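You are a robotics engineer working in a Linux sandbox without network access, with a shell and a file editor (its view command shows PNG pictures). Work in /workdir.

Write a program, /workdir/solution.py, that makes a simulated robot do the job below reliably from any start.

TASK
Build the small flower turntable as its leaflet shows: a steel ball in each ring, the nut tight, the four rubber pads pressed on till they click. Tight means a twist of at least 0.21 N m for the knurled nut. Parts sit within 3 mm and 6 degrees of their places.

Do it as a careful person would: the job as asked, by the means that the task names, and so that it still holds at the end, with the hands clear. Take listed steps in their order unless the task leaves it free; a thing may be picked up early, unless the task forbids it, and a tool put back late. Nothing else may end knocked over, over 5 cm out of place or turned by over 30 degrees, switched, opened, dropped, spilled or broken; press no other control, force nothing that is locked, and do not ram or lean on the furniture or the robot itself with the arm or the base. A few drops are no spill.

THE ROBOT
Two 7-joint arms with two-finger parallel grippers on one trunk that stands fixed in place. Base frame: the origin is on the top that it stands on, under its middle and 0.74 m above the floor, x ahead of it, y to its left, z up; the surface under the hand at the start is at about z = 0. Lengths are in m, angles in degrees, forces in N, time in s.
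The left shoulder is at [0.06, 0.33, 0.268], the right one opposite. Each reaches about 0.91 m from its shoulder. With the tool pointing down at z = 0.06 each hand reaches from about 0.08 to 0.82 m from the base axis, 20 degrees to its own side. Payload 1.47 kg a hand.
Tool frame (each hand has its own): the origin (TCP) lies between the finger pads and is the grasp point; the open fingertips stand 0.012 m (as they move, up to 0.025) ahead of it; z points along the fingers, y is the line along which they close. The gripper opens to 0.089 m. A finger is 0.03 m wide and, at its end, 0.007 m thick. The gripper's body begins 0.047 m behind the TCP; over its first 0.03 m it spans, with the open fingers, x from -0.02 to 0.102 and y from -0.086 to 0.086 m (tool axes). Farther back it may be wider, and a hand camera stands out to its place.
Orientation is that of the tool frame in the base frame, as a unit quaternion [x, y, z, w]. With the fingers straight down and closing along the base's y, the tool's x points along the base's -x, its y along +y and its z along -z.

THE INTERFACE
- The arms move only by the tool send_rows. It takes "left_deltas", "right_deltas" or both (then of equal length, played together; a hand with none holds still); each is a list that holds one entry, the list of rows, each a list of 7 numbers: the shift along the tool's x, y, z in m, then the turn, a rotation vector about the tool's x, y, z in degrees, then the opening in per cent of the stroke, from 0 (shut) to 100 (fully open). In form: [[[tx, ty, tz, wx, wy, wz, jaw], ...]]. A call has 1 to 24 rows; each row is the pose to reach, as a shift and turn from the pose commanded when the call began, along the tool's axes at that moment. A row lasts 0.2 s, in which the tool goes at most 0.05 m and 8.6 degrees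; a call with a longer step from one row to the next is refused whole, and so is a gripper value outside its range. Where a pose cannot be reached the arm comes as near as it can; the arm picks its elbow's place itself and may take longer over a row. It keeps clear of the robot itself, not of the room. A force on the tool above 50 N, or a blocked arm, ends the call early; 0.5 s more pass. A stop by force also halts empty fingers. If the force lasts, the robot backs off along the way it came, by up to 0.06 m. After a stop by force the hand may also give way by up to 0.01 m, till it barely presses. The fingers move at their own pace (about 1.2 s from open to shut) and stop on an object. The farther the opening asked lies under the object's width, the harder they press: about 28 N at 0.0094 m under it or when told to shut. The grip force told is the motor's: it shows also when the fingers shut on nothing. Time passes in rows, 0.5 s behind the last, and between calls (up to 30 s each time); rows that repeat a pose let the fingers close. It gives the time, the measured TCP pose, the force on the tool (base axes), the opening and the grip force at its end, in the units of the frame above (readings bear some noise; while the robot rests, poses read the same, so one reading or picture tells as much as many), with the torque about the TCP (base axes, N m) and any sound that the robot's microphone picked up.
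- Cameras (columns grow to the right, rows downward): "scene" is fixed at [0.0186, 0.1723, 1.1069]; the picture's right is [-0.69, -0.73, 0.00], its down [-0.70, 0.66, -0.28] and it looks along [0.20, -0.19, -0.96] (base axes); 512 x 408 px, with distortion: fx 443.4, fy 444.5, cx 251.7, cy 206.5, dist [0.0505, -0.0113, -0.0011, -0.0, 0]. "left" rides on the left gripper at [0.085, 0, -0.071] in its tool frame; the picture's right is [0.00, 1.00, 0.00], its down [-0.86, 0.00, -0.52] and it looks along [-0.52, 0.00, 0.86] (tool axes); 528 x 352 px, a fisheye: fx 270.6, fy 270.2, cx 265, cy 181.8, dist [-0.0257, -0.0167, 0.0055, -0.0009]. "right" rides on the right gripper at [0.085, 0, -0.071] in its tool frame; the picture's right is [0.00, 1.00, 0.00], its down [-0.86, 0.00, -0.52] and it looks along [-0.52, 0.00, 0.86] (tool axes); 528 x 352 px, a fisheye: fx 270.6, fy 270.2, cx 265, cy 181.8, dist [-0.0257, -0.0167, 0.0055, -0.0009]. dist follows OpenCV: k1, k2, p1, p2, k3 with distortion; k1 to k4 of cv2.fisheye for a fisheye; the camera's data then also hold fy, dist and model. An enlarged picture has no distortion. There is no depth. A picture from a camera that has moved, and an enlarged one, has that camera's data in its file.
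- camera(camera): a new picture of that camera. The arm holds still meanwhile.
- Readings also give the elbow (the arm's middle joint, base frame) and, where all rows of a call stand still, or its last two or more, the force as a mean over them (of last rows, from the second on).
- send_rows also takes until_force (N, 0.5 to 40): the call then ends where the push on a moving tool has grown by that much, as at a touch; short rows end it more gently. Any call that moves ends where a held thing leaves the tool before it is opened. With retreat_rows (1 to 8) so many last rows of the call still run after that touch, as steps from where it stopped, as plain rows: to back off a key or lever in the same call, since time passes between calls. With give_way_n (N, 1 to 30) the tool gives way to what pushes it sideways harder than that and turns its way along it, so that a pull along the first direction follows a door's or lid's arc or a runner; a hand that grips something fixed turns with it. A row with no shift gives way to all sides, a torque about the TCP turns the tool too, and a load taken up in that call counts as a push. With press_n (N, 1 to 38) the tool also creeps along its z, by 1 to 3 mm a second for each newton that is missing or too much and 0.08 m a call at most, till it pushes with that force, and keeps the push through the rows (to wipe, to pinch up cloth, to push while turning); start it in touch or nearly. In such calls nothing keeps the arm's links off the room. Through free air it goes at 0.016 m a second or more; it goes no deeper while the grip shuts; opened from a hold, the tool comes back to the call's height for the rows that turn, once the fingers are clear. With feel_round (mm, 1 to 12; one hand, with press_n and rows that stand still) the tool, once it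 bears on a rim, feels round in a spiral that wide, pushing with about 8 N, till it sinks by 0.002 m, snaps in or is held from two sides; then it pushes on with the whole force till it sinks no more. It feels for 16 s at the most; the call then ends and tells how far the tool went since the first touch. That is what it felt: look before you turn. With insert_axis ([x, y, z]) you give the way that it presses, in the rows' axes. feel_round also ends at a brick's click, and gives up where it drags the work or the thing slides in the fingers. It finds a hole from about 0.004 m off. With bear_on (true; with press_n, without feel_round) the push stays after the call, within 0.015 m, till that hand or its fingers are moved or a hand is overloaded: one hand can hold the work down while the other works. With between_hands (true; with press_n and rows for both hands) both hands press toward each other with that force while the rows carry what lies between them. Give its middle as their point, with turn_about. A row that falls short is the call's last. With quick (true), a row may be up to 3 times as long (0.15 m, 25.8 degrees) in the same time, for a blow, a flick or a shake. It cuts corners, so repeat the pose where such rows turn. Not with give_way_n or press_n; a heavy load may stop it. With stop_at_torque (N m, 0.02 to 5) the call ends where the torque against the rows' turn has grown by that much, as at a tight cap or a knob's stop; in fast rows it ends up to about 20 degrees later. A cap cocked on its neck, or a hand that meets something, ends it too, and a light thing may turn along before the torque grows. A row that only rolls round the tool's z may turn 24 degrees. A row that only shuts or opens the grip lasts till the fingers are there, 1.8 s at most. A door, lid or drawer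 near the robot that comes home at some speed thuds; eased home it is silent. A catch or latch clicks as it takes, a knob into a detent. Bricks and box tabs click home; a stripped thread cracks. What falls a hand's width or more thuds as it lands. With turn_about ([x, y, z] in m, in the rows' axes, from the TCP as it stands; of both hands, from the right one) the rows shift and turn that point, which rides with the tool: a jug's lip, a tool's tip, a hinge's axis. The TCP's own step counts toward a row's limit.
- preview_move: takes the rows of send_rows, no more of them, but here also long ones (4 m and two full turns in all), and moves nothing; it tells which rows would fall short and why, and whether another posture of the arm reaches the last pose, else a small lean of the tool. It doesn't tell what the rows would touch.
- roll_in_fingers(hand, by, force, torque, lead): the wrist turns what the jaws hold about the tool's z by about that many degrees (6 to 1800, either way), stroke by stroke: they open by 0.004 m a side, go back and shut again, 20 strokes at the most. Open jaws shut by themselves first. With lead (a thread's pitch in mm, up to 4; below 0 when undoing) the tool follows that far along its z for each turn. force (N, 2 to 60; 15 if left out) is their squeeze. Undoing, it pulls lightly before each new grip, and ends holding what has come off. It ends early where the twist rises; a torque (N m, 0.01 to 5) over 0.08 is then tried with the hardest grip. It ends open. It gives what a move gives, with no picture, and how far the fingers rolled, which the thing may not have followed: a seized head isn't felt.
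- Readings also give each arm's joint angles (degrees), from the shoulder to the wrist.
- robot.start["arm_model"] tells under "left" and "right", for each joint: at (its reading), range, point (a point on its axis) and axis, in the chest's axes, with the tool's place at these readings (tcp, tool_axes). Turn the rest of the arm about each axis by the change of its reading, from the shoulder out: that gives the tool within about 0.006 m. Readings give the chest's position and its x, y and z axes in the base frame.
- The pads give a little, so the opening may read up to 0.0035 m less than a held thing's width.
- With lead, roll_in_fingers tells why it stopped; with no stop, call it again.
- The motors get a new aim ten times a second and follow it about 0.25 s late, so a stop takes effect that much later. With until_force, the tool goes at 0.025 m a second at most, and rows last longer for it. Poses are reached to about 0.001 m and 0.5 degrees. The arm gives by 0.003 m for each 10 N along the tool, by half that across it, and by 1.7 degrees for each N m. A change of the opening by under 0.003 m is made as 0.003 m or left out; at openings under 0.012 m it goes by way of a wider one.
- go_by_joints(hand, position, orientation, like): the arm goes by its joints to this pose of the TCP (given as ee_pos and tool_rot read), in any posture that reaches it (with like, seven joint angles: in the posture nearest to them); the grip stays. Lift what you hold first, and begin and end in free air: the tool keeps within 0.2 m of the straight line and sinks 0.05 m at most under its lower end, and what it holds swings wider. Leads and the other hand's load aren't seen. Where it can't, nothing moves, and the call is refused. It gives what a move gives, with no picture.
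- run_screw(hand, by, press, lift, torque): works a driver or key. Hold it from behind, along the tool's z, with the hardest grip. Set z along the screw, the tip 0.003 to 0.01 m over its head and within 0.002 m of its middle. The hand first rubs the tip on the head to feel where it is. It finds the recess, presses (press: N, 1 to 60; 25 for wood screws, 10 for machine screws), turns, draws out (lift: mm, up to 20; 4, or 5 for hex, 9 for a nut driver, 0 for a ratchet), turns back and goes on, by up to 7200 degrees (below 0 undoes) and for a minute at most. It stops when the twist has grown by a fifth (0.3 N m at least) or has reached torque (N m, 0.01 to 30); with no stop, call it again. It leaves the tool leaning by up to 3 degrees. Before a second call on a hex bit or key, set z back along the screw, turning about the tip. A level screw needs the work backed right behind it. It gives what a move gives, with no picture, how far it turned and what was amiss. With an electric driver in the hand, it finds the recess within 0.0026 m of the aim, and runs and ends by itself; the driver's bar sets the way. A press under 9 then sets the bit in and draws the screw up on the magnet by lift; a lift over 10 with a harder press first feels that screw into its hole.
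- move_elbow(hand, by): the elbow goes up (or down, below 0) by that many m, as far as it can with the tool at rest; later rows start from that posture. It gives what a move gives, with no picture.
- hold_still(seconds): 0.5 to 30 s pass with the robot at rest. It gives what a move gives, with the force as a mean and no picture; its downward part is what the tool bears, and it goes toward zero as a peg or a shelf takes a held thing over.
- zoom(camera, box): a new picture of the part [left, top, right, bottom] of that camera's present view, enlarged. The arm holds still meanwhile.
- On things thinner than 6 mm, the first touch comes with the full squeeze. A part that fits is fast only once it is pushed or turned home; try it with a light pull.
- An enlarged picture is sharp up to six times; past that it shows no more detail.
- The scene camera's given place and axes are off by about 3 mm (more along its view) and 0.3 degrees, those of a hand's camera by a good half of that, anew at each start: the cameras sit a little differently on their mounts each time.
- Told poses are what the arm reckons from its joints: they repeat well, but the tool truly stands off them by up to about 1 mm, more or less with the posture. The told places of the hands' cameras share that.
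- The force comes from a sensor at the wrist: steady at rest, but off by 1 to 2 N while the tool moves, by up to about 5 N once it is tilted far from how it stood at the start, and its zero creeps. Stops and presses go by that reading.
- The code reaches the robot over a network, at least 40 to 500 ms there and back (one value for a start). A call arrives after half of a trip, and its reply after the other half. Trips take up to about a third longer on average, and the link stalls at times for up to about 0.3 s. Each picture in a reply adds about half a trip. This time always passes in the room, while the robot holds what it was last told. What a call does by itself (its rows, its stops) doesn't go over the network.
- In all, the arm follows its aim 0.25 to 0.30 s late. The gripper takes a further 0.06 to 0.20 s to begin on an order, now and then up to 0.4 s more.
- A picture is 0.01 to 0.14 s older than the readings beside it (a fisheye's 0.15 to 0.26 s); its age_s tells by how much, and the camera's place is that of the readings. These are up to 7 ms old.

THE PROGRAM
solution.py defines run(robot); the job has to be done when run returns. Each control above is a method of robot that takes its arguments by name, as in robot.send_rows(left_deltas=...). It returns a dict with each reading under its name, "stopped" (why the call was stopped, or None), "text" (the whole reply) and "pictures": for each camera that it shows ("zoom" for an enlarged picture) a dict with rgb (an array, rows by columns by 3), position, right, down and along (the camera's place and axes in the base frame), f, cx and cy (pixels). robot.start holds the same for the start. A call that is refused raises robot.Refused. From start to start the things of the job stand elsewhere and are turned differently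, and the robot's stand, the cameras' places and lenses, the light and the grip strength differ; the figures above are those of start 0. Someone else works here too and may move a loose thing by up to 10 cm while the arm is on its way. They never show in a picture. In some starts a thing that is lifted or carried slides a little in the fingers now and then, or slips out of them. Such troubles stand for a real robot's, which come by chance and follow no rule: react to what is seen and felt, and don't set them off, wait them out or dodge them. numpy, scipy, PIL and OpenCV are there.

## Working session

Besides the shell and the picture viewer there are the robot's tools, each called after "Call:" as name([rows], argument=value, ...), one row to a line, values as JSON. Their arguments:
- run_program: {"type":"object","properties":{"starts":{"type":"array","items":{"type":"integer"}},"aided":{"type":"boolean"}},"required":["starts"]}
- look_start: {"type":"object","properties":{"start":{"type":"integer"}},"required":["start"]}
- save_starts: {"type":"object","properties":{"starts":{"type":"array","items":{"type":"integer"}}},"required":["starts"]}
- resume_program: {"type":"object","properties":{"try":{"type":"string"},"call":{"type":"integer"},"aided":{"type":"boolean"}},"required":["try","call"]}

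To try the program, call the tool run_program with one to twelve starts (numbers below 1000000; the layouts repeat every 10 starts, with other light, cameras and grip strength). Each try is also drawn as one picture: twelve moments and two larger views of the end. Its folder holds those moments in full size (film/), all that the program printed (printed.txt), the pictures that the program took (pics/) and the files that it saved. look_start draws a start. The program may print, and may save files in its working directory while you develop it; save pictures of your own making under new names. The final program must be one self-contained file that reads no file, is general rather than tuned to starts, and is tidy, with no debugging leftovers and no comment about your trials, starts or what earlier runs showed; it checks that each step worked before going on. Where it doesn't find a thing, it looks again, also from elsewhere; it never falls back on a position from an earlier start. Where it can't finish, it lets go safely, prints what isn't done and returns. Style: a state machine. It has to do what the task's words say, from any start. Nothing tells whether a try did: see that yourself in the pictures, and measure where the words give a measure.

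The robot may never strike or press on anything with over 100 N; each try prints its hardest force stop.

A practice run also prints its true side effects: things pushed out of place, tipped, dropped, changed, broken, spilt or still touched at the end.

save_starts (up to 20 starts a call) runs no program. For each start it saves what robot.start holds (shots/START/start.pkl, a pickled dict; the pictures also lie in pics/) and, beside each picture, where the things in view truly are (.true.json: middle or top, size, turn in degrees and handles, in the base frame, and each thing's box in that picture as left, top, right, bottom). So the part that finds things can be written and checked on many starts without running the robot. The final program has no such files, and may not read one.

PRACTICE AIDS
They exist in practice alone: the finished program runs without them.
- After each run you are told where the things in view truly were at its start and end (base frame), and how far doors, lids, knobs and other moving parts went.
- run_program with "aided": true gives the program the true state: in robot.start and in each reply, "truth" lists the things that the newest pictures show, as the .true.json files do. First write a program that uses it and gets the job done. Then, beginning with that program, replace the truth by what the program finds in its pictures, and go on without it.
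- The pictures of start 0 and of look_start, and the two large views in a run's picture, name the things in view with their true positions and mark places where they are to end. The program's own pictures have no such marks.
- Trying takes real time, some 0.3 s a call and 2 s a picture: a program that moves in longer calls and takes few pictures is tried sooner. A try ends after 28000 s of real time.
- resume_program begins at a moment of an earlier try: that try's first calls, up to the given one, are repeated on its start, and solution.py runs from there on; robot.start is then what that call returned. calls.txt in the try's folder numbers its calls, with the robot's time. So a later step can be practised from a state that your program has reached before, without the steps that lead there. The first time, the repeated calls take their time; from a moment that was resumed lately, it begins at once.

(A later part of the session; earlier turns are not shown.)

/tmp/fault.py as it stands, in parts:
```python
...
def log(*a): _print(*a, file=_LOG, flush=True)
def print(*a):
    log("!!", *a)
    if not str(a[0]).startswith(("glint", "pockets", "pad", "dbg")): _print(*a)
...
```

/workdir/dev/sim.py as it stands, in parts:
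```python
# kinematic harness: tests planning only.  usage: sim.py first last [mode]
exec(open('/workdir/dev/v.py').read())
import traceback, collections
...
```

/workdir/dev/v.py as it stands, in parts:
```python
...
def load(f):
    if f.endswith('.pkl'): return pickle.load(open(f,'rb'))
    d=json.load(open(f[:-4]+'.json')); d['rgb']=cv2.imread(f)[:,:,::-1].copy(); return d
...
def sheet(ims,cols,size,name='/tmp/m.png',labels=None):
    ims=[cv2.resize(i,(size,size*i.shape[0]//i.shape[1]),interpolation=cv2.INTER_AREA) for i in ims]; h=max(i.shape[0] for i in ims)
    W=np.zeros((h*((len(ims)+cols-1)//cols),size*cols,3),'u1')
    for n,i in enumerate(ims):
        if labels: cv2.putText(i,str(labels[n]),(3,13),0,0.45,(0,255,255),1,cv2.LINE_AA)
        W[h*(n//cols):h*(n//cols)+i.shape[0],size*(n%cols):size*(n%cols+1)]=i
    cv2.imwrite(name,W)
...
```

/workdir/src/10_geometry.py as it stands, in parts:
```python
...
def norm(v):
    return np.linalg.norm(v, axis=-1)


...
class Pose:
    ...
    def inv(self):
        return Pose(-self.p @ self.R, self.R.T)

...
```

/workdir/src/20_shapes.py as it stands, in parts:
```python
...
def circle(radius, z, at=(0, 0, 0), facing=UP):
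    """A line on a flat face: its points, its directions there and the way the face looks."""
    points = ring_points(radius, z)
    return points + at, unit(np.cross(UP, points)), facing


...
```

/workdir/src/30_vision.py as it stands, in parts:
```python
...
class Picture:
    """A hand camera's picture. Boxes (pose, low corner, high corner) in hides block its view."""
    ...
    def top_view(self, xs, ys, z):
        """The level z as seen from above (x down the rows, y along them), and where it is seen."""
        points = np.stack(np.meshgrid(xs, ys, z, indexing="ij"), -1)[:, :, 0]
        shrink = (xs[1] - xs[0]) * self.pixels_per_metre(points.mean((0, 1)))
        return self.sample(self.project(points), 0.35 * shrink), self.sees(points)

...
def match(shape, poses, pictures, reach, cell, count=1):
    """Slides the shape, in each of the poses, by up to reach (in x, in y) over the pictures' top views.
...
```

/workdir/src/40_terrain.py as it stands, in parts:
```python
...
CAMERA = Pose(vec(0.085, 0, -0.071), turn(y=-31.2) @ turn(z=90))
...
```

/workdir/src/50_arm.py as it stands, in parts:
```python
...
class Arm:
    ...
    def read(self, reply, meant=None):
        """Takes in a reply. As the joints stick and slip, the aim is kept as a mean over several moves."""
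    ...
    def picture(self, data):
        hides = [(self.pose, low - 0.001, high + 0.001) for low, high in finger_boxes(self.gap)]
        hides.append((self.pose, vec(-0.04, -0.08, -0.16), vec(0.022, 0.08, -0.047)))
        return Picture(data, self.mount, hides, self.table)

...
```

```bash
cd /workdir; awk '/FAULT ball share 0.80/{c++} c>=1' runs/029_start29/log.txt | grep -v "glint 0.[0-1]" | cut -c1-150 | head -70; ls runs/029_start29/pics | wc -l; ls runs/029_start29/pics | sed -n 30,70p | tr '\n' ' '
```

```text
!! FAULT ball share 0.80 at [309.96  33.7   42.01] t=200.6
   202.1 r send_ n=1  p=[309.7  33.4  70.1] gap=4.8 F=[-0.2, -0.4, 0.1] sw=-16 q4,7=[134, 24] out=0.360  
!! MOUNT: the ball slipped out of the fingers.
== recover ball t=202.1
   203.1 r send_ n=1  p=[309.7  33.4  70. ] gap=12.8 F=[-0.2, -0.4, 0.2] sw=-16 q4,7=[134, 24] out=0.360  
   204.9 r send_ n=6  p=[309.9  32.7 140.7] gap=12.8 F=[-0.2, -0.3, 0.1] sw=-21 q4,7=[131, 16] out=0.378  
== calibrate ball t=204.9
== inspect ball t=204.9
   206.8 r send_ n=6  p=[246.9  71.4 161. ] gap=12.8 F=[-0.2, -0.5, 0.1] sw=-21 q4,7=[129, 20] out=0.382  
    fit#25 base score 0.82 at [247.04  71.39   0.73] moved [-0.26 -0.18 -0.08] yaw 0.0 tilt 0.0
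    fit#26 cage score 0.85 at [247.16  71.22  20.58] moved [ 0.12 -0.18 -0.23] yaw -14.5 tilt 0.0
== approach ball t=206.8
== search ball t=206.8
   210.7 r send_ n=14  p=[ 331.5 -220.4  399.2] gap=12.8 F=[-0.3, -0.4, 0.0] sw=-7 q4,7=[119, 12] out=0.433  
   212.9 r go_by n=0  p=[320.   -8.6 352.6] gap=12.8 F=[-0.2, 0.0, -0.2] sw=-21 q4,7=[118, -56] out=0.418  
   214.7 r send_ n=1  p=[319.8  -8.4 352.3] gap=88.8 F=[-0.1, 0.1, 0.0] sw=-21 q4,7=[118, -56] out=0.418  
    fit#27 ball score 0.41 at [237.45  14.71  29.18] moved [0.65 0.01 0.18] yaw 0.0 tilt 0.0
    fit#28 ball score 0.41 at [237.14  11.98  29.18] moved [-0.36  0.08  0.18] yaw 0.0 tilt 0.0
    fit#29 ball score 0.49 at [234.65  13.08  29.18] moved [ 0.65 -0.22  0.18] yaw 0.0 tilt 0.0
    fit#30 ball score 0.26 at [238.82  15.87  28.97] moved [-0.08  0.47 -0.03] yaw 0.0 tilt 0.0
    fit#31 ball score 0.49 at [222.41 119.71  29.07] moved [ 0.71 -0.29  0.07] yaw 0.0 tilt 0.0
    fit#32 ball score 0.28 at [224.21 119.48  28.9 ] moved [-0.29  0.18 -0.1 ] yaw 0.0 tilt 0.0
    fit#33 ball score 0.42 at [218.67 120.97  29.  ] moved [0.47 0.27 0.  ] yaw 0.0 tilt 0.0
    fit#34 ball score 0.31 at [225.1  118.74  29.23] moved [0.6  0.14 0.23] yaw 0.0 tilt 0.0
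    fit#35 ball score 0.45 at [279.61  19.39  29.03] moved [-0.39  0.09  0.03] yaw 0.0 tilt 0.0
    fit#36 ball score 0.35 at [280.93  22.5   29.13] moved [0.23 0.4  0.13] yaw 0.0 tilt 0.0
    fit#37 ball score 0.36 at [281.1   17.97  29.19] moved [-1.    0.77  0.19] yaw 0.0 tilt 0.0
    fit#38 ball score 0.30 at [281.89  21.87  28.92] moved [-0.21  0.47 -0.08] yaw 0.0 tilt 0.0
    fit#39 ball score 0.34 at [265.74 125.47  29.09] moved [-0.06 -0.03  0.09] yaw 0.0 tilt 0.0
    fit#40 ball score 0.40 at [263.02 127.4   29.43] moved [ 0.02 -0.2   0.43] yaw 0.0 tilt 0.0
    fit#41 ball score 0.41 at [267.06 128.14  29.28] moved [ 0.56 -0.16  0.28] yaw 0.0 tilt 0.0
    fit#42 ball score 0.33 at [266.15 123.34  29.08] moved [-0.35 -0.06  0.08] yaw 0.0 tilt 0.0
   217.8 r go_by n=0  p=[290.3  22.3 352.6] gap=88.8 F=[0.0, 0.0, -0.1] sw=-23 q4,7=[118, -51] out=0.416  
    fit#43 ball score 0.45 at [236.14  16.66  28.99] moved [ 0.24  0.76 -0.01] yaw 0.0 tilt 0.0
    fit#44 ball score 0.54 at [234.17  13.8   29.02] moved [ 0.37 -0.    0.02] yaw 0.0 tilt 0.0
    fit#45 ball score 0.40 at [236.7   13.74  28.98] moved [ 0.1   0.64 -0.02] yaw 0.0 tilt 0.0
    fit#46 ball score 0.49 at [235.73  16.86  28.91] moved [ 0.53  0.26 -0.09] yaw 0.0 tilt 0.0
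    fit#47 ball score 0.46 at [277.94  19.79  29.02] moved [-0.46 -0.01  0.02] yaw 0.0 tilt 0.0
    fit#48 ball score 0.25 at [281.08  20.73  28.91] moved [-0.12  0.23 -0.09] yaw 0.0 tilt 0.0
    fit#49 ball score 0.38 at [278.37  24.08  29.05] moved [-0.03  0.78  0.05] yaw 0.0 tilt 0.0
    fit#50 ball score 0.47 at [278.25  21.24  28.8 ] moved [-0.15 -1.36 -0.2 ] yaw 0.0 tilt 0.0
    fit#51 ball score 0.30 at [221.42 121.16  29.16] moved [0.12 0.16 0.16] yaw 0.0 tilt 0.0
    fit#52 ball score 0.40 at [218.04 122.2   29.22] moved [0.24 0.5  0.22] yaw 0.0 tilt 0.0
    fit#53 ball score 0.39 at [220.7  124.4   29.08] moved [0.1  0.6  0.08] yaw 0.0 tilt 0.0
    fit#54 ball score 0.28 at [221.5  121.82  29.04] moved [-0.5   0.82  0.04] yaw 0.0 tilt 0.0
    fit#55 ball score 0.44 at [201.09  40.33  28.97] moved [ 0.49 -0.07 -0.03] yaw 0.0 tilt 0.0
    fit#56 ball score 0.45 at [199.76  43.78  29.35] moved [-0.14  0.58  0.35] yaw 0.0 tilt 0.0
    fit#57 ball score 0.49 at [198.26  40.73  29.57] moved [ 0.46 -0.37  0.57] yaw 0.0 tilt 0.0
    fit#58 ball score 0.41 at [199.12  42.05  29.06] moved [-0.08  0.25  0.06] yaw 0.0 tilt 0.0
   222.1 r go_by n=0  p=[499.7  22.  352.9] gap=88.8 F=[0.0, 0.0, 0.0] sw=-27 q4,7=[85, -52] out=0.392  
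    fit#59 ball score 0.19 at [406.76 199.68  29.11] moved [-0.74 -0.02  0.11] yaw 0.0 tilt 0.0
    fit#60 ball score 0.20 at [412.52 194.25  29.06] moved [0.12 0.15 0.06] yaw 0.0 tilt 0.0
    glint 0.27 at [412.52 194.25  29.06]
    fit#61 ball score 0.21 at [408.26 196.76  28.96] moved [-0.64 -0.14 -0.04] yaw 0.0 tilt 0.0
    fit#62 ball score 0.20 at [408.21 199.25  29.08] moved [-1.39  0.25  0.08] yaw 0.0 tilt 0.0
    fit#63 ball score 0.25 at [500.32 119.75  29.03] moved [1.02 0.45 0.03] yaw 0.0 tilt 0.0
    glint 0.39 at [500.32 119.75  29.03]
    fit#64 ball score 0.29 at [490.82 116.71  28.83] moved [-0.08  0.21 -0.17] yaw 0.0 tilt 0.0
    fit#65 ball score 0.25 at [497.45 120.29  29.  ] moved [ 0.95  0.29 -0.  ] yaw 0.0 tilt 0.0
    fit#66 ball score 0.29 at [498.41 118.06  28.98] moved [ 1.21 -0.54 -0.02] yaw 0.0 tilt 0.0
    glint 0.46 at [498.41 118.06  28.98]
   226.4 r go_by n=0  p=[ 289.7 -217.9  352.7] gap=88.8 F=[-0.1, 0.1, -0.1] sw=-20 q4,7=[135, -88] out=0.396  
    fit#67 ball score 0.62 at [ 337.77 -291.38   29.01] moved [-0.43  0.32  0.01] yaw 0.0 tilt 0.0
    glint 0.77 at [ 337.77 -291.38   29.01]
    fit#68 ball score 0.49 at [ 339.91 -293.03   28.7 ] moved [-0.39  0.77 -0.3 ] yaw 0.0 tilt 0.0
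    fit#69 ball score 0.51 at [ 337.57 -286.13   28.77] moved [ 0.07  0.67 -0.23] yaw 0.0 tilt 0.0
    fit#70 ball score 0.53 at [ 340.2  -291.41   28.85] moved [ 0.6  -0.41 -0.15] yaw 0.0 tilt 0.0
    fit#71 ball score 0.42 at [ 313.86 -323.37   11.84] moved [-0.04 -0.57 -0.16] yaw 0.0 tilt 0.0
    fit#72 ball score 0.50 at [ 315.86 -324.92   12.02] moved [-0.14 -0.02  0.02] yaw 0.0 tilt 0.0
    fit#73 ball score 0.45 at [ 312.58 -320.26   12.03] moved [ 0.08 -0.26  0.03] yaw 0.0 tilt 0.0
924
063_zoom.png 066_zoom.json 066_zoom.png 070_zoom.json 070_zoom.png 072_zoom.json 072_zoom.png 075_zoom.json 075_zoom.png 088_zoom.json 088_zoom.png 096_zoom.json 096_zoom.png 100_zoom.json 100_zoom.png 115_zoom.json 115_zoom.png 122_zoom.json 122_zoom.png 124_zoom.json 124_zoom.png 138_zoom.json 138_zoom.png 143_zoom.json 143_zoom.png 144_zoom.json 144_zoom.png 145_zoom.json 145_zoom.png 146_zoom.json 146_zoom.png 147_zoom.json 147_zoom.png 149_zoom.json 149_zoom.png 150_zoom.json 150_zoom.png 151_zoom.json 151_zoom.png 152_zoom.json 152_zoom.png 
```

```bash
cd /workdir; cat dev/mont.py; cat dev/v.py; python3 -c "
from PIL import Image
for n in (138,143,144): print(Image.open(f'runs/029_start29/pics/{n}_zoom.png').size)"; python3 dev/mont.py /tmp/m.png 2 1.3 640 runs/029_start29/pics/{138,143,144,149}_zoom.png
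```

```text
import sys
from PIL import Image, ImageDraw
import numpy as np
def mont(files,out,cols=3,gain=1.0,size=528):
    rows=(len(files)+cols-1)//cols
    ims=[Image.open(f).convert('RGB') for f in files]
    ims=[im.resize((size,int(im.height*size/im.width))) for im in ims]
    h=max(im.height for im in ims)
    W=Image.new('RGB',(size*cols,h*rows))
    for i,(f,im) in enumerate(zip(files,ims)):
        if gain!=1: im=Image.fromarray((255*(np.array(im)/255.)**(1/gain)).astype('uint8'))
        ImageDraw.Draw(im).text((3,3),f.split('/')[-1],fill=(255,255,0))
        W.paste(im,(size*(i%cols),h*(i//cols)))
    W.save(out)
if __name__=='__main__':
    mont(sys.argv[5:],sys.argv[1],int(sys.argv[2]),float(sys.argv[3]),int(sys.argv[4]))
import sys,json,glob,pickle,time,os
exec(''.join(open(f).read() for f in sorted(glob.glob('/workdir/src/*.py'))))
np.set_printoptions(precision=4,suppress=True,linewidth=170)
def load(f):
    if f.endswith('.pkl'): return pickle.load(open(f,'rb'))
    d=json.load(open(f[:-4]+'.json')); d['rgb']=cv2.imread(f)[:,:,::-1].copy(); return d
def truth(s):
    T=[]
    for f in glob.glob(f'/workdir/shots/{s}/pics/*.true.json'):
        for t in json.load(open(f))['things']:
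            if not any(t['name']==u['name'] and t['centre']==u['centre'] for u in T): T.append(t)
    B=np.array([t['centre'] for t in T if t['name']=='steel ball'])
    if len(B)==8 and not any(t['name']=='ball block' for t in T):
        c=B.mean(0); ax=np.linalg.svd((B-c)[:,:2])[2][1]
        T.append(dict(name='ball block',centre=[c[0],c[1],0.007],foot_top_z=[0,0.014],yaw=bearing(ax)))
    return T
NAMES={'base':'green spindle base','bush':'brass bush','cage':'ball cage','ball':'steel ball','ball block':'ball block','disc':'plywood disc','washer':'thick washer','nut':'knurled nut','pad':'rubber pad'}
def overlay(pic,items,k=1.0,gain=1.0):
    im=(255*(pic.rgb[:,:,::-1]/255)**(1/gain)).astype('u1'); im=cv2.resize(im,None,fx=k,fy=k,interpolation=cv2.INTER_CUBIC)
    for shape,pose in items:
        pts,px,ac,found=pic.find_edges(shape,pose,0.0005)
        for (u,v),f in zip(pic.project(pose@pts),found):
            cv2.circle(im,(int(((u+.5)*k-.5)*16),int(((v+.5)*k-.5)*16)),14,(0,255,0) if f else (0,0,255),-1,cv2.LINE_AA,4)
    return im
def sheet(ims,cols,size,name='/tmp/m.png',labels=None):
    ims=[cv2.resize(i,(size,size*i.shape[0]//i.shape[1]),interpolation=cv2.INTER_AREA) for i in ims]; h=max(i.shape[0] for i in ims)
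    W=np.zeros((h*((len(ims)+cols-1)//cols),size*cols,3),'u1')
    for n,i in enumerate(ims):
        if labels: cv2.putText(i,str(labels[n]),(3,13),0,0.45,(0,255,255),1,cv2.LINE_AA)
        W[h*(n//cols):h*(n//cols)+i.shape[0],size*(n%cols):size*(n%cols+1)]=i
    cv2.imwrite(name,W)
def residuals(S,pose,p,w=0.001):
    res={}
    pts,px,ac,ok=p.find_edges(S,pose,w)
    pr=p.project(pose@pts); out=unit(p.project(pose@(pts+1e-4*unit(pts*(1,1,0))))-pr)
    d=((px-pr)*out).sum(1)/p.pixels_per_metre(pose.p)*1000
    for q,dd,o in zip(pts,d,ok):
        if o: res.setdefault((float(round(norm(q[:2])*1000,1)),float(round(q[2]*1000,1))),[]).append(dd)
    return {a:(len(b),round(float(np.median(b)),2)) for a,b in sorted(res.items()) if len(b)>8}
(528, 528)
(528, 528)
(528, 528)
```

View /tmp/m.png

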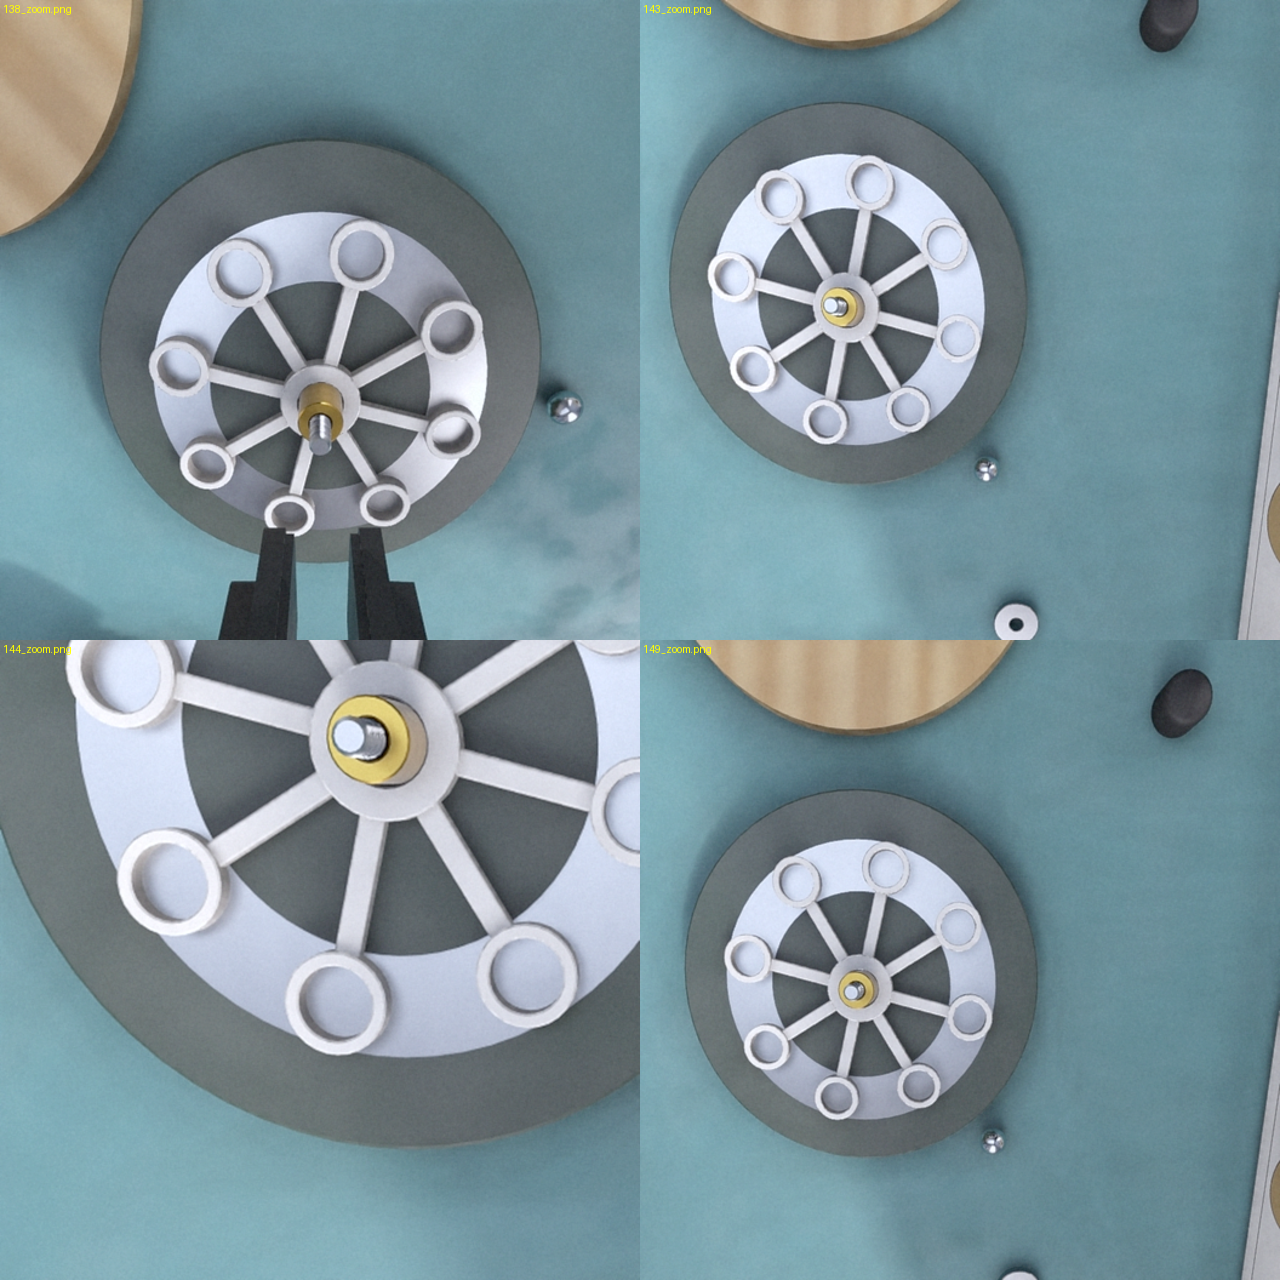

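```bash
cd /workdir; cat > /tmp/slips.py <<'E'
import glob,re
n=0
for f in sorted(glob.glob('/workdir/runs/*/log.txt')):
    L=open(f).read().splitlines(); n+=1
    for i,l in enumerate(L):
        if l.startswith('!!') and ('slipped' in l or 'shifted' in l) and not any('FAULT' in m for m in L[max(0,i-3):i]):
            calls=[m for m in L[:i] if re.match(r'\s+\d+\.\d [lr] ',m)]
            j=max(k for k in range(i) if L[k].startswith('== pick'))
            seq=[m for m in L[j:i] if re.match(r'\s+\d+\.\d [lr] ',m)]
            k=max(k for k,m in enumerate(seq) if ' n=1 ' in m and k<len(seq)-1) if len(seq)>1 else 0
            print(f.split('/')[3],l[3:50])
            for m in seq[-3:]: print('     ',re.sub(r' F=.*out=\S+','',m)[:150])
print(n)
E
python3 /tmp/slips.py | cut -c1-170
```

```text
020_start24 MOUNT: the nut slipped out of the fingers.
         565.1 r send_ n=1  p=[ 450.  -287.5   26.1] gap=29.3  
         566.4 r send_ n=2  p=[ 449.5 -287.1   42.4] gap=28.9  
         567.5 r send_ n=14  p=[ 448.7 -284.3   44.7] gap=18.8 stopped in row 1 (right hand): the held thing left the tool; the commanded pose is now the 
023_start22 PICK: the washer slipped out of the fingers.
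         475.9 r send_ n=1  p=[ 476.6 -178.9   26.3] gap=40.3  
         477.4 r send_ n=1  p=[ 476.7 -178.9   26.3] gap=26.1  
         478.8 r send_ n=2  p=[ 476.7 -179.    41.3] gap=17.2 stopped in row 2 (right hand): the held thing left the tool; the commanded pose is now the 
024_start29 MOUNT: the washer slipped out of the fingers.
         456.7 r send_ n=1  p=[ 339.1 -114.6   26.4] gap=27.6  
         457.7 r send_ n=2  p=[ 338.4 -114.1   42.5] gap=27.6  
         460.8 r send_ n=12  p=[247.8  72.4 124.9] gap=17.6 stopped in row 12 (right hand): the held thing left the tool; the commanded pose is now th 
026_start21 MOUNT: the cage slipped out of the fingers.
         180.1 l send_ n=1  p=[242.5  12.6  82.6] gap=32.9  
         181.5 l send_ n=18 {'until_force': 4.0} p=[242.6  12.4  79.7] gap=32.9 stopped in row 4 (left hand): TOUCH; the commanded pose now lies on the row'
         191.1 l send_ n=2 {'press_n': 8, 'feel_round': 2} p=[240.9  15.7  54.1] gap=21.1 stopped in row 2 (left hand): the held thing left the tool; the co
027_start22 MOUNT: the disc slipped out of the fingers.
         814.4 l send_ n=1  p=[240.4 140.9  26.3] gap=36.0  
         815.4 l send_ n=2  p=[239.3 140.4  42.3] gap=36.0  
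         817.0 l send_ n=12  p=[262.4  80.3  82.9] gap=25.7 stopped in row 5 (left hand): the held thing left the tool; the commanded pose is now the  
028_start34 MOUNT: the washer slipped out of the fingers.
         513.6 r send_ n=1  p=[ 444.  -232.4   26.5] gap=27.9  
         514.8 r send_ n=2  p=[ 443.7 -232.5   42.3] gap=27.9  
         516.8 r send_ n=12  p=[ 411.9 -151.7   92.4] gap=17.3 stopped in row 6 (right hand): the held thing left the tool; the commanded pose is now the 
36
```

```bash
cd /workdir; cat > /tmp/t6.py <<'E'
exec(open('/workdir/dev/v.py').read())
def sparkle(picture, spot, reach, z):
    cell=0.0006
    xs,ys=(spot[k]+np.arange(-reach,reach,cell) for k in (0,1))
    rgb,seen=picture.top_view(xs,ys,z)
    light=cv2.GaussianBlur(np.log(rgb.mean(-1)+8),(0,0),0.7)
    spots=cv2.morphologyEx(light,cv2.MORPH_TOPHAT,cv2.getStructuringElement(cv2.MORPH_ELLIPSE,(11,11)))
    e=np.sqrt(cv2.cornerMinEigenVal(light,5).clip(0))
    e=cv2.GaussianBlur(e,(0,0),4)*cv2.erode(seen.astype('u1'),np.ones((25,25),'u1'))
    return rgb,e,xs,ys
ims=[]
for f in sys.argv[1:]:
    p=Picture(load(f)); c=p.camera.p; d=p.camera.R[:,2]; spot=c-d*c[2]/d[2]
    rgb,e,xs,ys=sparkle(p,spot,0.15,0.018)
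    im=(255*(rgb[:,:,::-1]/255)**(1/1.3)).astype('u1').copy()
    for n in range(14):
        i,j=np.unravel_index(e.argmax(),e.shape); cv2.circle(im,(int(j),int(i)),14,(0,0,255),1); cv2.putText(im,f'{e[i,j]*1000:.0f}',(int(j)+14,int(i)),0,0.45,(0,255,255),1,cv2.LINE_AA); cv2.circle(e,(int(j),int(i)),22,0,-1)
    ims.append(im)
sheet(ims,3,440)
E
python3 - <<'E'
import json,glob
for r in ('029_start26','029_start22','029_start29'):
    out=[]
    for f in sorted(glob.glob(f'/workdir/runs/{r}/pics/*_zoom.json')):
        d=json.load(open(f))
        if d['position'][2]>0.4 and d['f']<1000: out.append((f.split('/')[-1][:3],round(d['position'][0],2),round(d['position'][1],2)))
    print(r,out[:14])
E
```

```text
029_start26 [('138', 0.32, -0.0), ('144', 0.29, -0.03), ('151', 0.5, -0.03), ('156', 0.29, 0.15), ('158', 0.29, 0.15), ('162', 0.2, -0.09), ('170', 0.29, -0.27), ('242', 0.23, -0.03), ('248', 0.29, -0.03), ('254', 0.2, -0.03), ('257', 0.2, -0.03), ('260', 0.29, -0.27), ('359', 0.38, -0.36), ('365', 0.29, -0.27)]
029_start22 [('141', 0.35, -0.12), ('147', 0.29, -0.03), ('153', 0.29, -0.27), ('225', 0.35, -0.0), ('326', 0.32, -0.36), ('332', 0.29, -0.27), ('430', 0.32, -0.03), ('434', 0.29, -0.03), ('440', 0.5, -0.03), ('443', 0.2, -0.03), ('444', 0.2, -0.03), ('445', 0.2, -0.03), ('449', 0.29, -0.27), ('453', 0.29, 0.15)]
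029_start29 [('143', 0.32, 0.06), ('149', 0.29, 0.09), ('155', 0.5, 0.09), ('160', 0.29, -0.15), ('166', 0.2, 0.09), ('173', 0.29, 0.27), ('181', 0.5, -0.15), ('187', 0.2, -0.12), ('191', 0.2, -0.12), ('194', 0.5, 0.27), ('201', 0.2, 0.36), ('208', 0.29, -0.27), ('215', 0.29, 0.39), ('221', 0.5, -0.27)]
```

```bash
cd /workdir; python3 /tmp/t6.py runs/029_start26/pics/{138,242,359}_zoom.png runs/029_start22/pics/{141,225,326}_zoom.png runs/029_start29/pics/{143,160,181}_zoom.png
```

```text
(no output)
```

View /tmp/m.png

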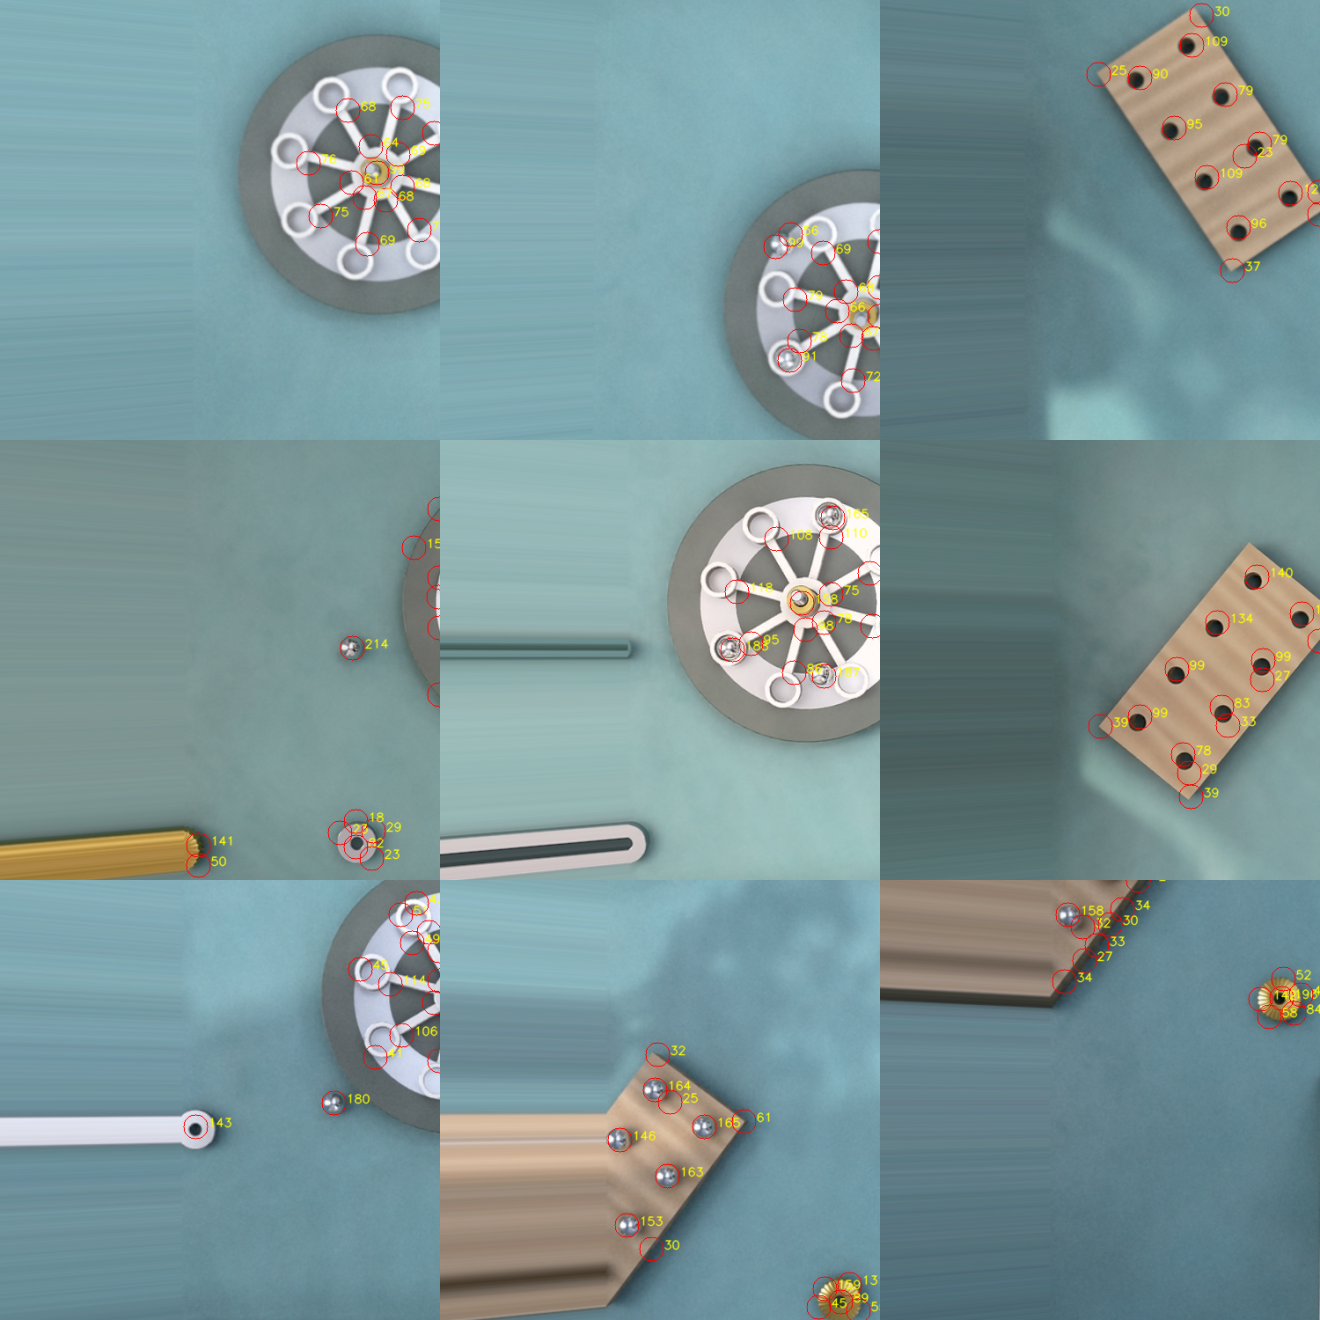

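```bash
cd /workdir; cat > /tmp/t6.py <<'E'
exec(open('/workdir/dev/v.py').read())
def sparkle(picture, spot, reach, z):
    cell=0.0006
    xs,ys=(spot[k]+np.arange(-reach,reach,cell) for k in (0,1))
    rgb,seen=picture.top_view(xs,ys,z)
    light=cv2.GaussianBlur(np.log(rgb.mean(-1)+8),(0,0),1.2)
    (xx,xy),(_,yy)=(np.gradient(g) for g in np.gradient(light))
    e=(-(xx+yy)/2-np.hypot((xx-yy)/2,xy)).clip(0)
    e=np.sqrt(cv2.GaussianBlur(e**2,(0,0),5))*cv2.erode(seen.astype('u1'),np.ones((25,25),'u1'))
    return rgb,e,xs,ys
ims=[]
for f in sys.argv[1:]:
    p=Picture(load(f)); c=p.camera.p; d=p.camera.R@np.r_[(p.size/2-p.centre)/p.focus,1]; spot=c-d*c[2]/d[2]
    rgb,e,xs,ys=sparkle(p,spot,0.15,0.018)
    im=(255*(rgb[:,:,::-1]/255)**(1/1.3)).astype('u1').copy()
    for n in range(10):
        i,j=np.unravel_index(e.argmax(),e.shape); cv2.circle(im,(int(j),int(i)),14,(0,0,255),1); cv2.putText(im,f'{e[i,j]*10000:.0f}',(int(j)+14,int(i)),0,0.5,(0,0,0),1,cv2.LINE_AA); cv2.circle(e,(int(j),int(i)),22,0,-1)
    ims.append(im)
sheet(ims,3,440)
E
python3 /tmp/t6.py runs/029_start26/pics/{138,242,359}_zoom.png runs/029_start22/pics/{141,225,326}_zoom.png runs/029_start29/pics/{143,160,181}_zoom.png
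```

```text
(no output)
```

View /tmp/m.png

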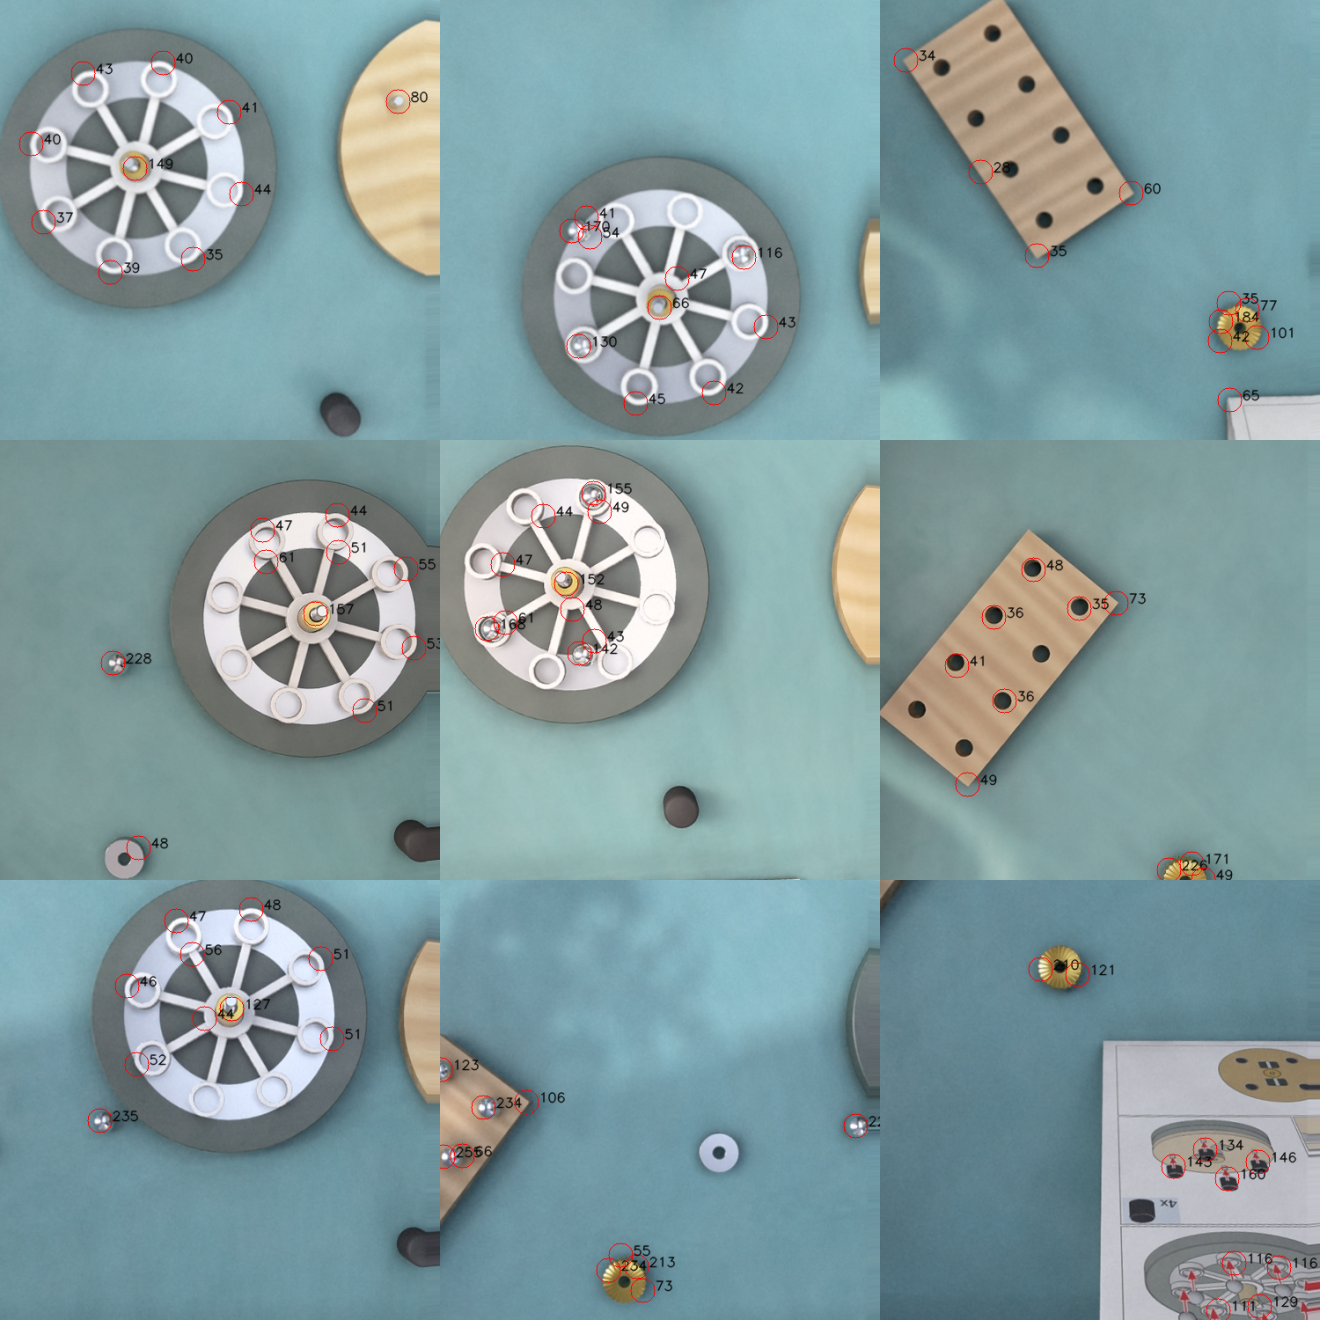

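```bash
cd /workdir; for r in 029_start26 029_start22; do echo $r; grep -v "glint\|ball score 0.[0-5]" runs/$r/log.txt | grep -B11 "didn't close on the ball" | sed 's/ F=.*out=[0-9.]*//' | cut -c1-130; done
```

```text
029_start26
   285.8 r go_by n=0  p=[ 289.9 -338.4  352.2] gap=88.8  
    fit#99 ball score 0.75 at [ 383.44 -412.38   28.93] moved [ 0.64  0.22 -0.07] yaw 0.0 tilt 0.0
== approach ball t=285.8
   290.9 r send_ n=11  p=[ 384.8 -411.5  117.5] gap=28.4  
    fit#100 ball score 0.70 at [ 388.36 -409.86   28.17] moved [ 0.03 -0.99 -0.83] yaw 0.0 tilt 0.0
    fit#102 ball score 0.69 at [ 389.36 -407.32   28.9 ] moved [-1.08 -0.54 -0.1 ] yaw 0.0 tilt 0.0
== pick ball t=290.9
   293.1 r send_ n=3  p=[ 388.3 -409.6   72.9] gap=28.4  
   295.6 r send_ n=8 {'until_force': 3.0} p=[ 387.7 -409.6   57.3] gap=28.4  
   296.7 r send_ n=1  p=[ 387.9 -409.7   57.6] gap=28.4  
   298.2 r send_ n=1  p=[ 388.7 -410.2   57.2] gap=4.3  
!! PICK: the fingers didn't close on the ball.
--
== approach ball t=428.8
   434.0 r send_ n=11  p=[ 362.3 -380.1  118.2] gap=27.6  
    fit#177 ball score 0.70 at [ 359.64 -374.02   29.52] moved [0.34 0.32 0.52] yaw 0.0 tilt 0.0
    fit#179 ball score 0.62 at [ 359.07 -373.68   27.51] moved [ 0.47 -2.14 -1.49] yaw 0.0 tilt 0.0
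== pick ball t=434.0
   436.4 r send_ n=4  p=[ 360.4 -374.4   73.8] gap=27.6  
   437.5 r send_ n=1  p=[ 359.6 -373.8   74. ] gap=27.6  
   438.6 r send_ n=1  p=[ 359.6 -373.9   72.9] gap=27.6  
   441.3 r send_ n=9 {'until_force': 3.0} p=[ 359.4 -374.    57.2] gap=27.6  
   442.4 r send_ n=1  p=[ 359.5 -374.    57.3] gap=27.6  
   443.9 r send_ n=1  p=[ 359.8 -374.3   57.2] gap=5.2  
!! PICK: the fingers didn't close on the ball.
029_start22
   225.9 r go_by n=0  p=[ 289.3 -338.9  352.9] gap=88.8  
    fit#59 ball score 0.71 at [ 324.12 -397.38   28.94] moved [-0.38 -0.48 -0.06] yaw 0.0 tilt 0.0
== approach ball t=225.9
   229.9 r send_ n=10  p=[ 324.5 -398.2  117.3] gap=28.1  
    fit#60 ball score 0.70 at [ 328.2  -393.02   29.12] moved [0.59 0.16 0.12] yaw 0.0 tilt 0.0
    fit#62 ball score 0.72 at [ 326.5  -391.23   28.99] moved [ 0.99 -0.15 -0.01] yaw 0.0 tilt 0.0
== pick ball t=229.9
   231.6 r send_ n=3  p=[ 326.2 -391.3   73.4] gap=28.1  
   234.1 r send_ n=9 {'until_force': 3.0} p=[ 326.3 -391.2   56.6] gap=28.1  
   235.0 r send_ n=1  p=[ 326.5 -391.3   56.9] gap=28.1  
   236.5 r send_ n=1  p=[ 326.6 -391.3   56.9] gap=5.9  
!! PICK: the fingers didn't close on the ball.
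--
    fit#87 ball score 0.60 at [ 299.28 -105.58   29.18] moved [0.58 0.02 0.18] yaw 0.0 tilt 0.0
    fit#91 ball score 0.76 at [358.49 -42.49  20.48] moved [0.49 0.51 0.48] yaw 0.0 tilt 0.0
== approach ball t=333.4
   340.8 r send_ n=19  p=[358.5 -42.9 114.4] gap=28.4  
    fit#92 ball score 0.99 at [357.53 -42.33  19.05] moved [ 0.43  0.16 -0.95] yaw 0.0 tilt 0.0
== pick ball t=340.8
   342.9 r send_ n=4  p=[357.2 -42.1  63.5] gap=28.4  
   343.8 r send_ n=1  p=[357.5 -42.1  64.8] gap=28.4  
   345.9 r send_ n=8 {'until_force': 3.0} p=[358.2 -41.7  53.9] gap=28.4 stopped in row 8 (right hand): TOUCH; the commanded pose 
   346.8 r send_ n=1  p=[357.6 -42.5  54. ] gap=28.4  
   348.3 r send_ n=1  p=[359.8 -40.9  58.1] gap=7.6  
!! PICK: the fingers didn't close on the ball.
--
    fit#157 ball score 0.81 at [ 342.11 -104.45   20.23] moved [ 0.16 -0.01 -0.44] yaw 0.0 tilt 0.0
    fit#158 ball score 0.84 at [368.96 -68.46  20.54] moved [-0.04  0.1  -0.13] yaw 0.0 tilt 0.0
== approach ball t=510.0
   513.3 r go_by n=0  p=[310.  -53.2 160.1] gap=24.4  
   515.0 r send_ n=5  p=[357.6 -41.3 114.8] gap=28.4  
    fit#159 ball score 0.93 at [360.44 -42.95  19.49] moved [ 0.11  0.08 -0.51] yaw 0.0 tilt 0.0
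== pick ball t=515.0
   516.7 r send_ n=4  p=[360.7 -42.8  64.4] gap=28.4  
   518.6 r send_ n=6 {'until_force': 3.0} p=[360.6 -42.7  54.1] gap=28.4  
   519.5 r send_ n=1  p=[360.5 -42.8  54.1] gap=28.4  
   521.0 r send_ n=1  p=[362.4 -40.9  58.5] gap=6.9  
!! PICK: the fingers didn't close on the ball.
```

```bash
cd /workdir; cat /tmp/t5.py; cat > /tmp/t7.py <<'E'
exec(open('/workdir/dev/v.py').read())
for f in sorted(glob.glob('/workdir/runs/029_start22/pics/*_zoom.json')):
    p=Picture(load(f[:-5]+'.png')); T=p.camera@CAMERA.inv()
    if norm(T.p[:2]-(0.358,-0.042))<0.004 and T.p[2]<0.13: print(f,T.p,T.yaw,T.tilt)
E
python3 /tmp/t7.py; ls runs/029_start22/f09[12]* runs/029_start22/f159*; python3 dev/mont.py /tmp/m.png 3 1.0 440 runs/029_start22/f09[12]* runs/029_start22/f159*
```

```text
import sys; sys.argv=['x']
exec(open('/workdir/dev/sim.py').read())
job=SimJob(7,0,'none'); job.survey(); job.arm=job.arms[0]; job.turns[CAGE]=0.0
job.mounted[BUSH]={0}; job.mounted[CAGE]={0}; job.mounted[BALL]=set(range(1,8)); job.kind=BALL
tray=next(t for t in job.loose if t.shape is TRAY)
def test(name,p):
    part=Thing(BALL,Pose(p)); job.loose.append(part); t=time.time()
    try:
        arm,g=job.plan_grip(part); loc=g.inv()@BALL.middle(part.pose)
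        print(name,arm.side,'tilt',round(180-g.tilt),'x',round(loc[0]*1000,1),'tip',round((lowest_finger(g,0.016)-p[2])*1000,1),'crowd',job.terrain(part).crowding(g,0.028,arm.other_shoulder,0.001),f'{time.time()-t:.1f}s')
    except Trouble as e: print(name,'NONE',f'{time.time()-t:.1f}s')
    job.loose.remove(part)
for r,a in ((30,112.5),(35,112.5),(42,112.5),(42,110),(50,112.5),(56,112.5),(62,112.5),(70,112.5),(72,108),(78,99),(80.5,90),(90,90)):
    test(f'base r{r} a{a}',job.centre+polar(r/1000,a,0.02))
test('beside base',job.centre+polar(0.103,250)); test('beside tray',tray.pose@vec(0.048,0.02,0)); test('beside tray end',tray.pose@vec(0.0,0.09,0))
test('on tray',tray.pose@vec(0,0,0.014)); test('on tray',tray.pose@vec(0.021,0,0.014)); test('on tray',tray.pose@vec(0.0,0.021,0.014))
w=next(t for t in job.loose if t.shape is NUT); test('by nut',w.pose@vec(-0.023,0,0))
/workdir/runs/029_start22/pics/231_zoom.json [ 0.3583 -0.0432  0.1139] -160.13742774622605 179.8222990645488
/workdir/runs/029_start22/pics/355_zoom.json [ 0.3566 -0.0416  0.1146] -49.987126474249635 179.95669370620624
/workdir/runs/029_start22/pics/367_zoom.json [ 0.3605 -0.0447  0.1149] -230.07254159189404 156.066502288162
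runs/029_start22/f091_ball.jpg
runs/029_start22/f092_ball.jpg
runs/029_start22/f159_ball.jpg
```

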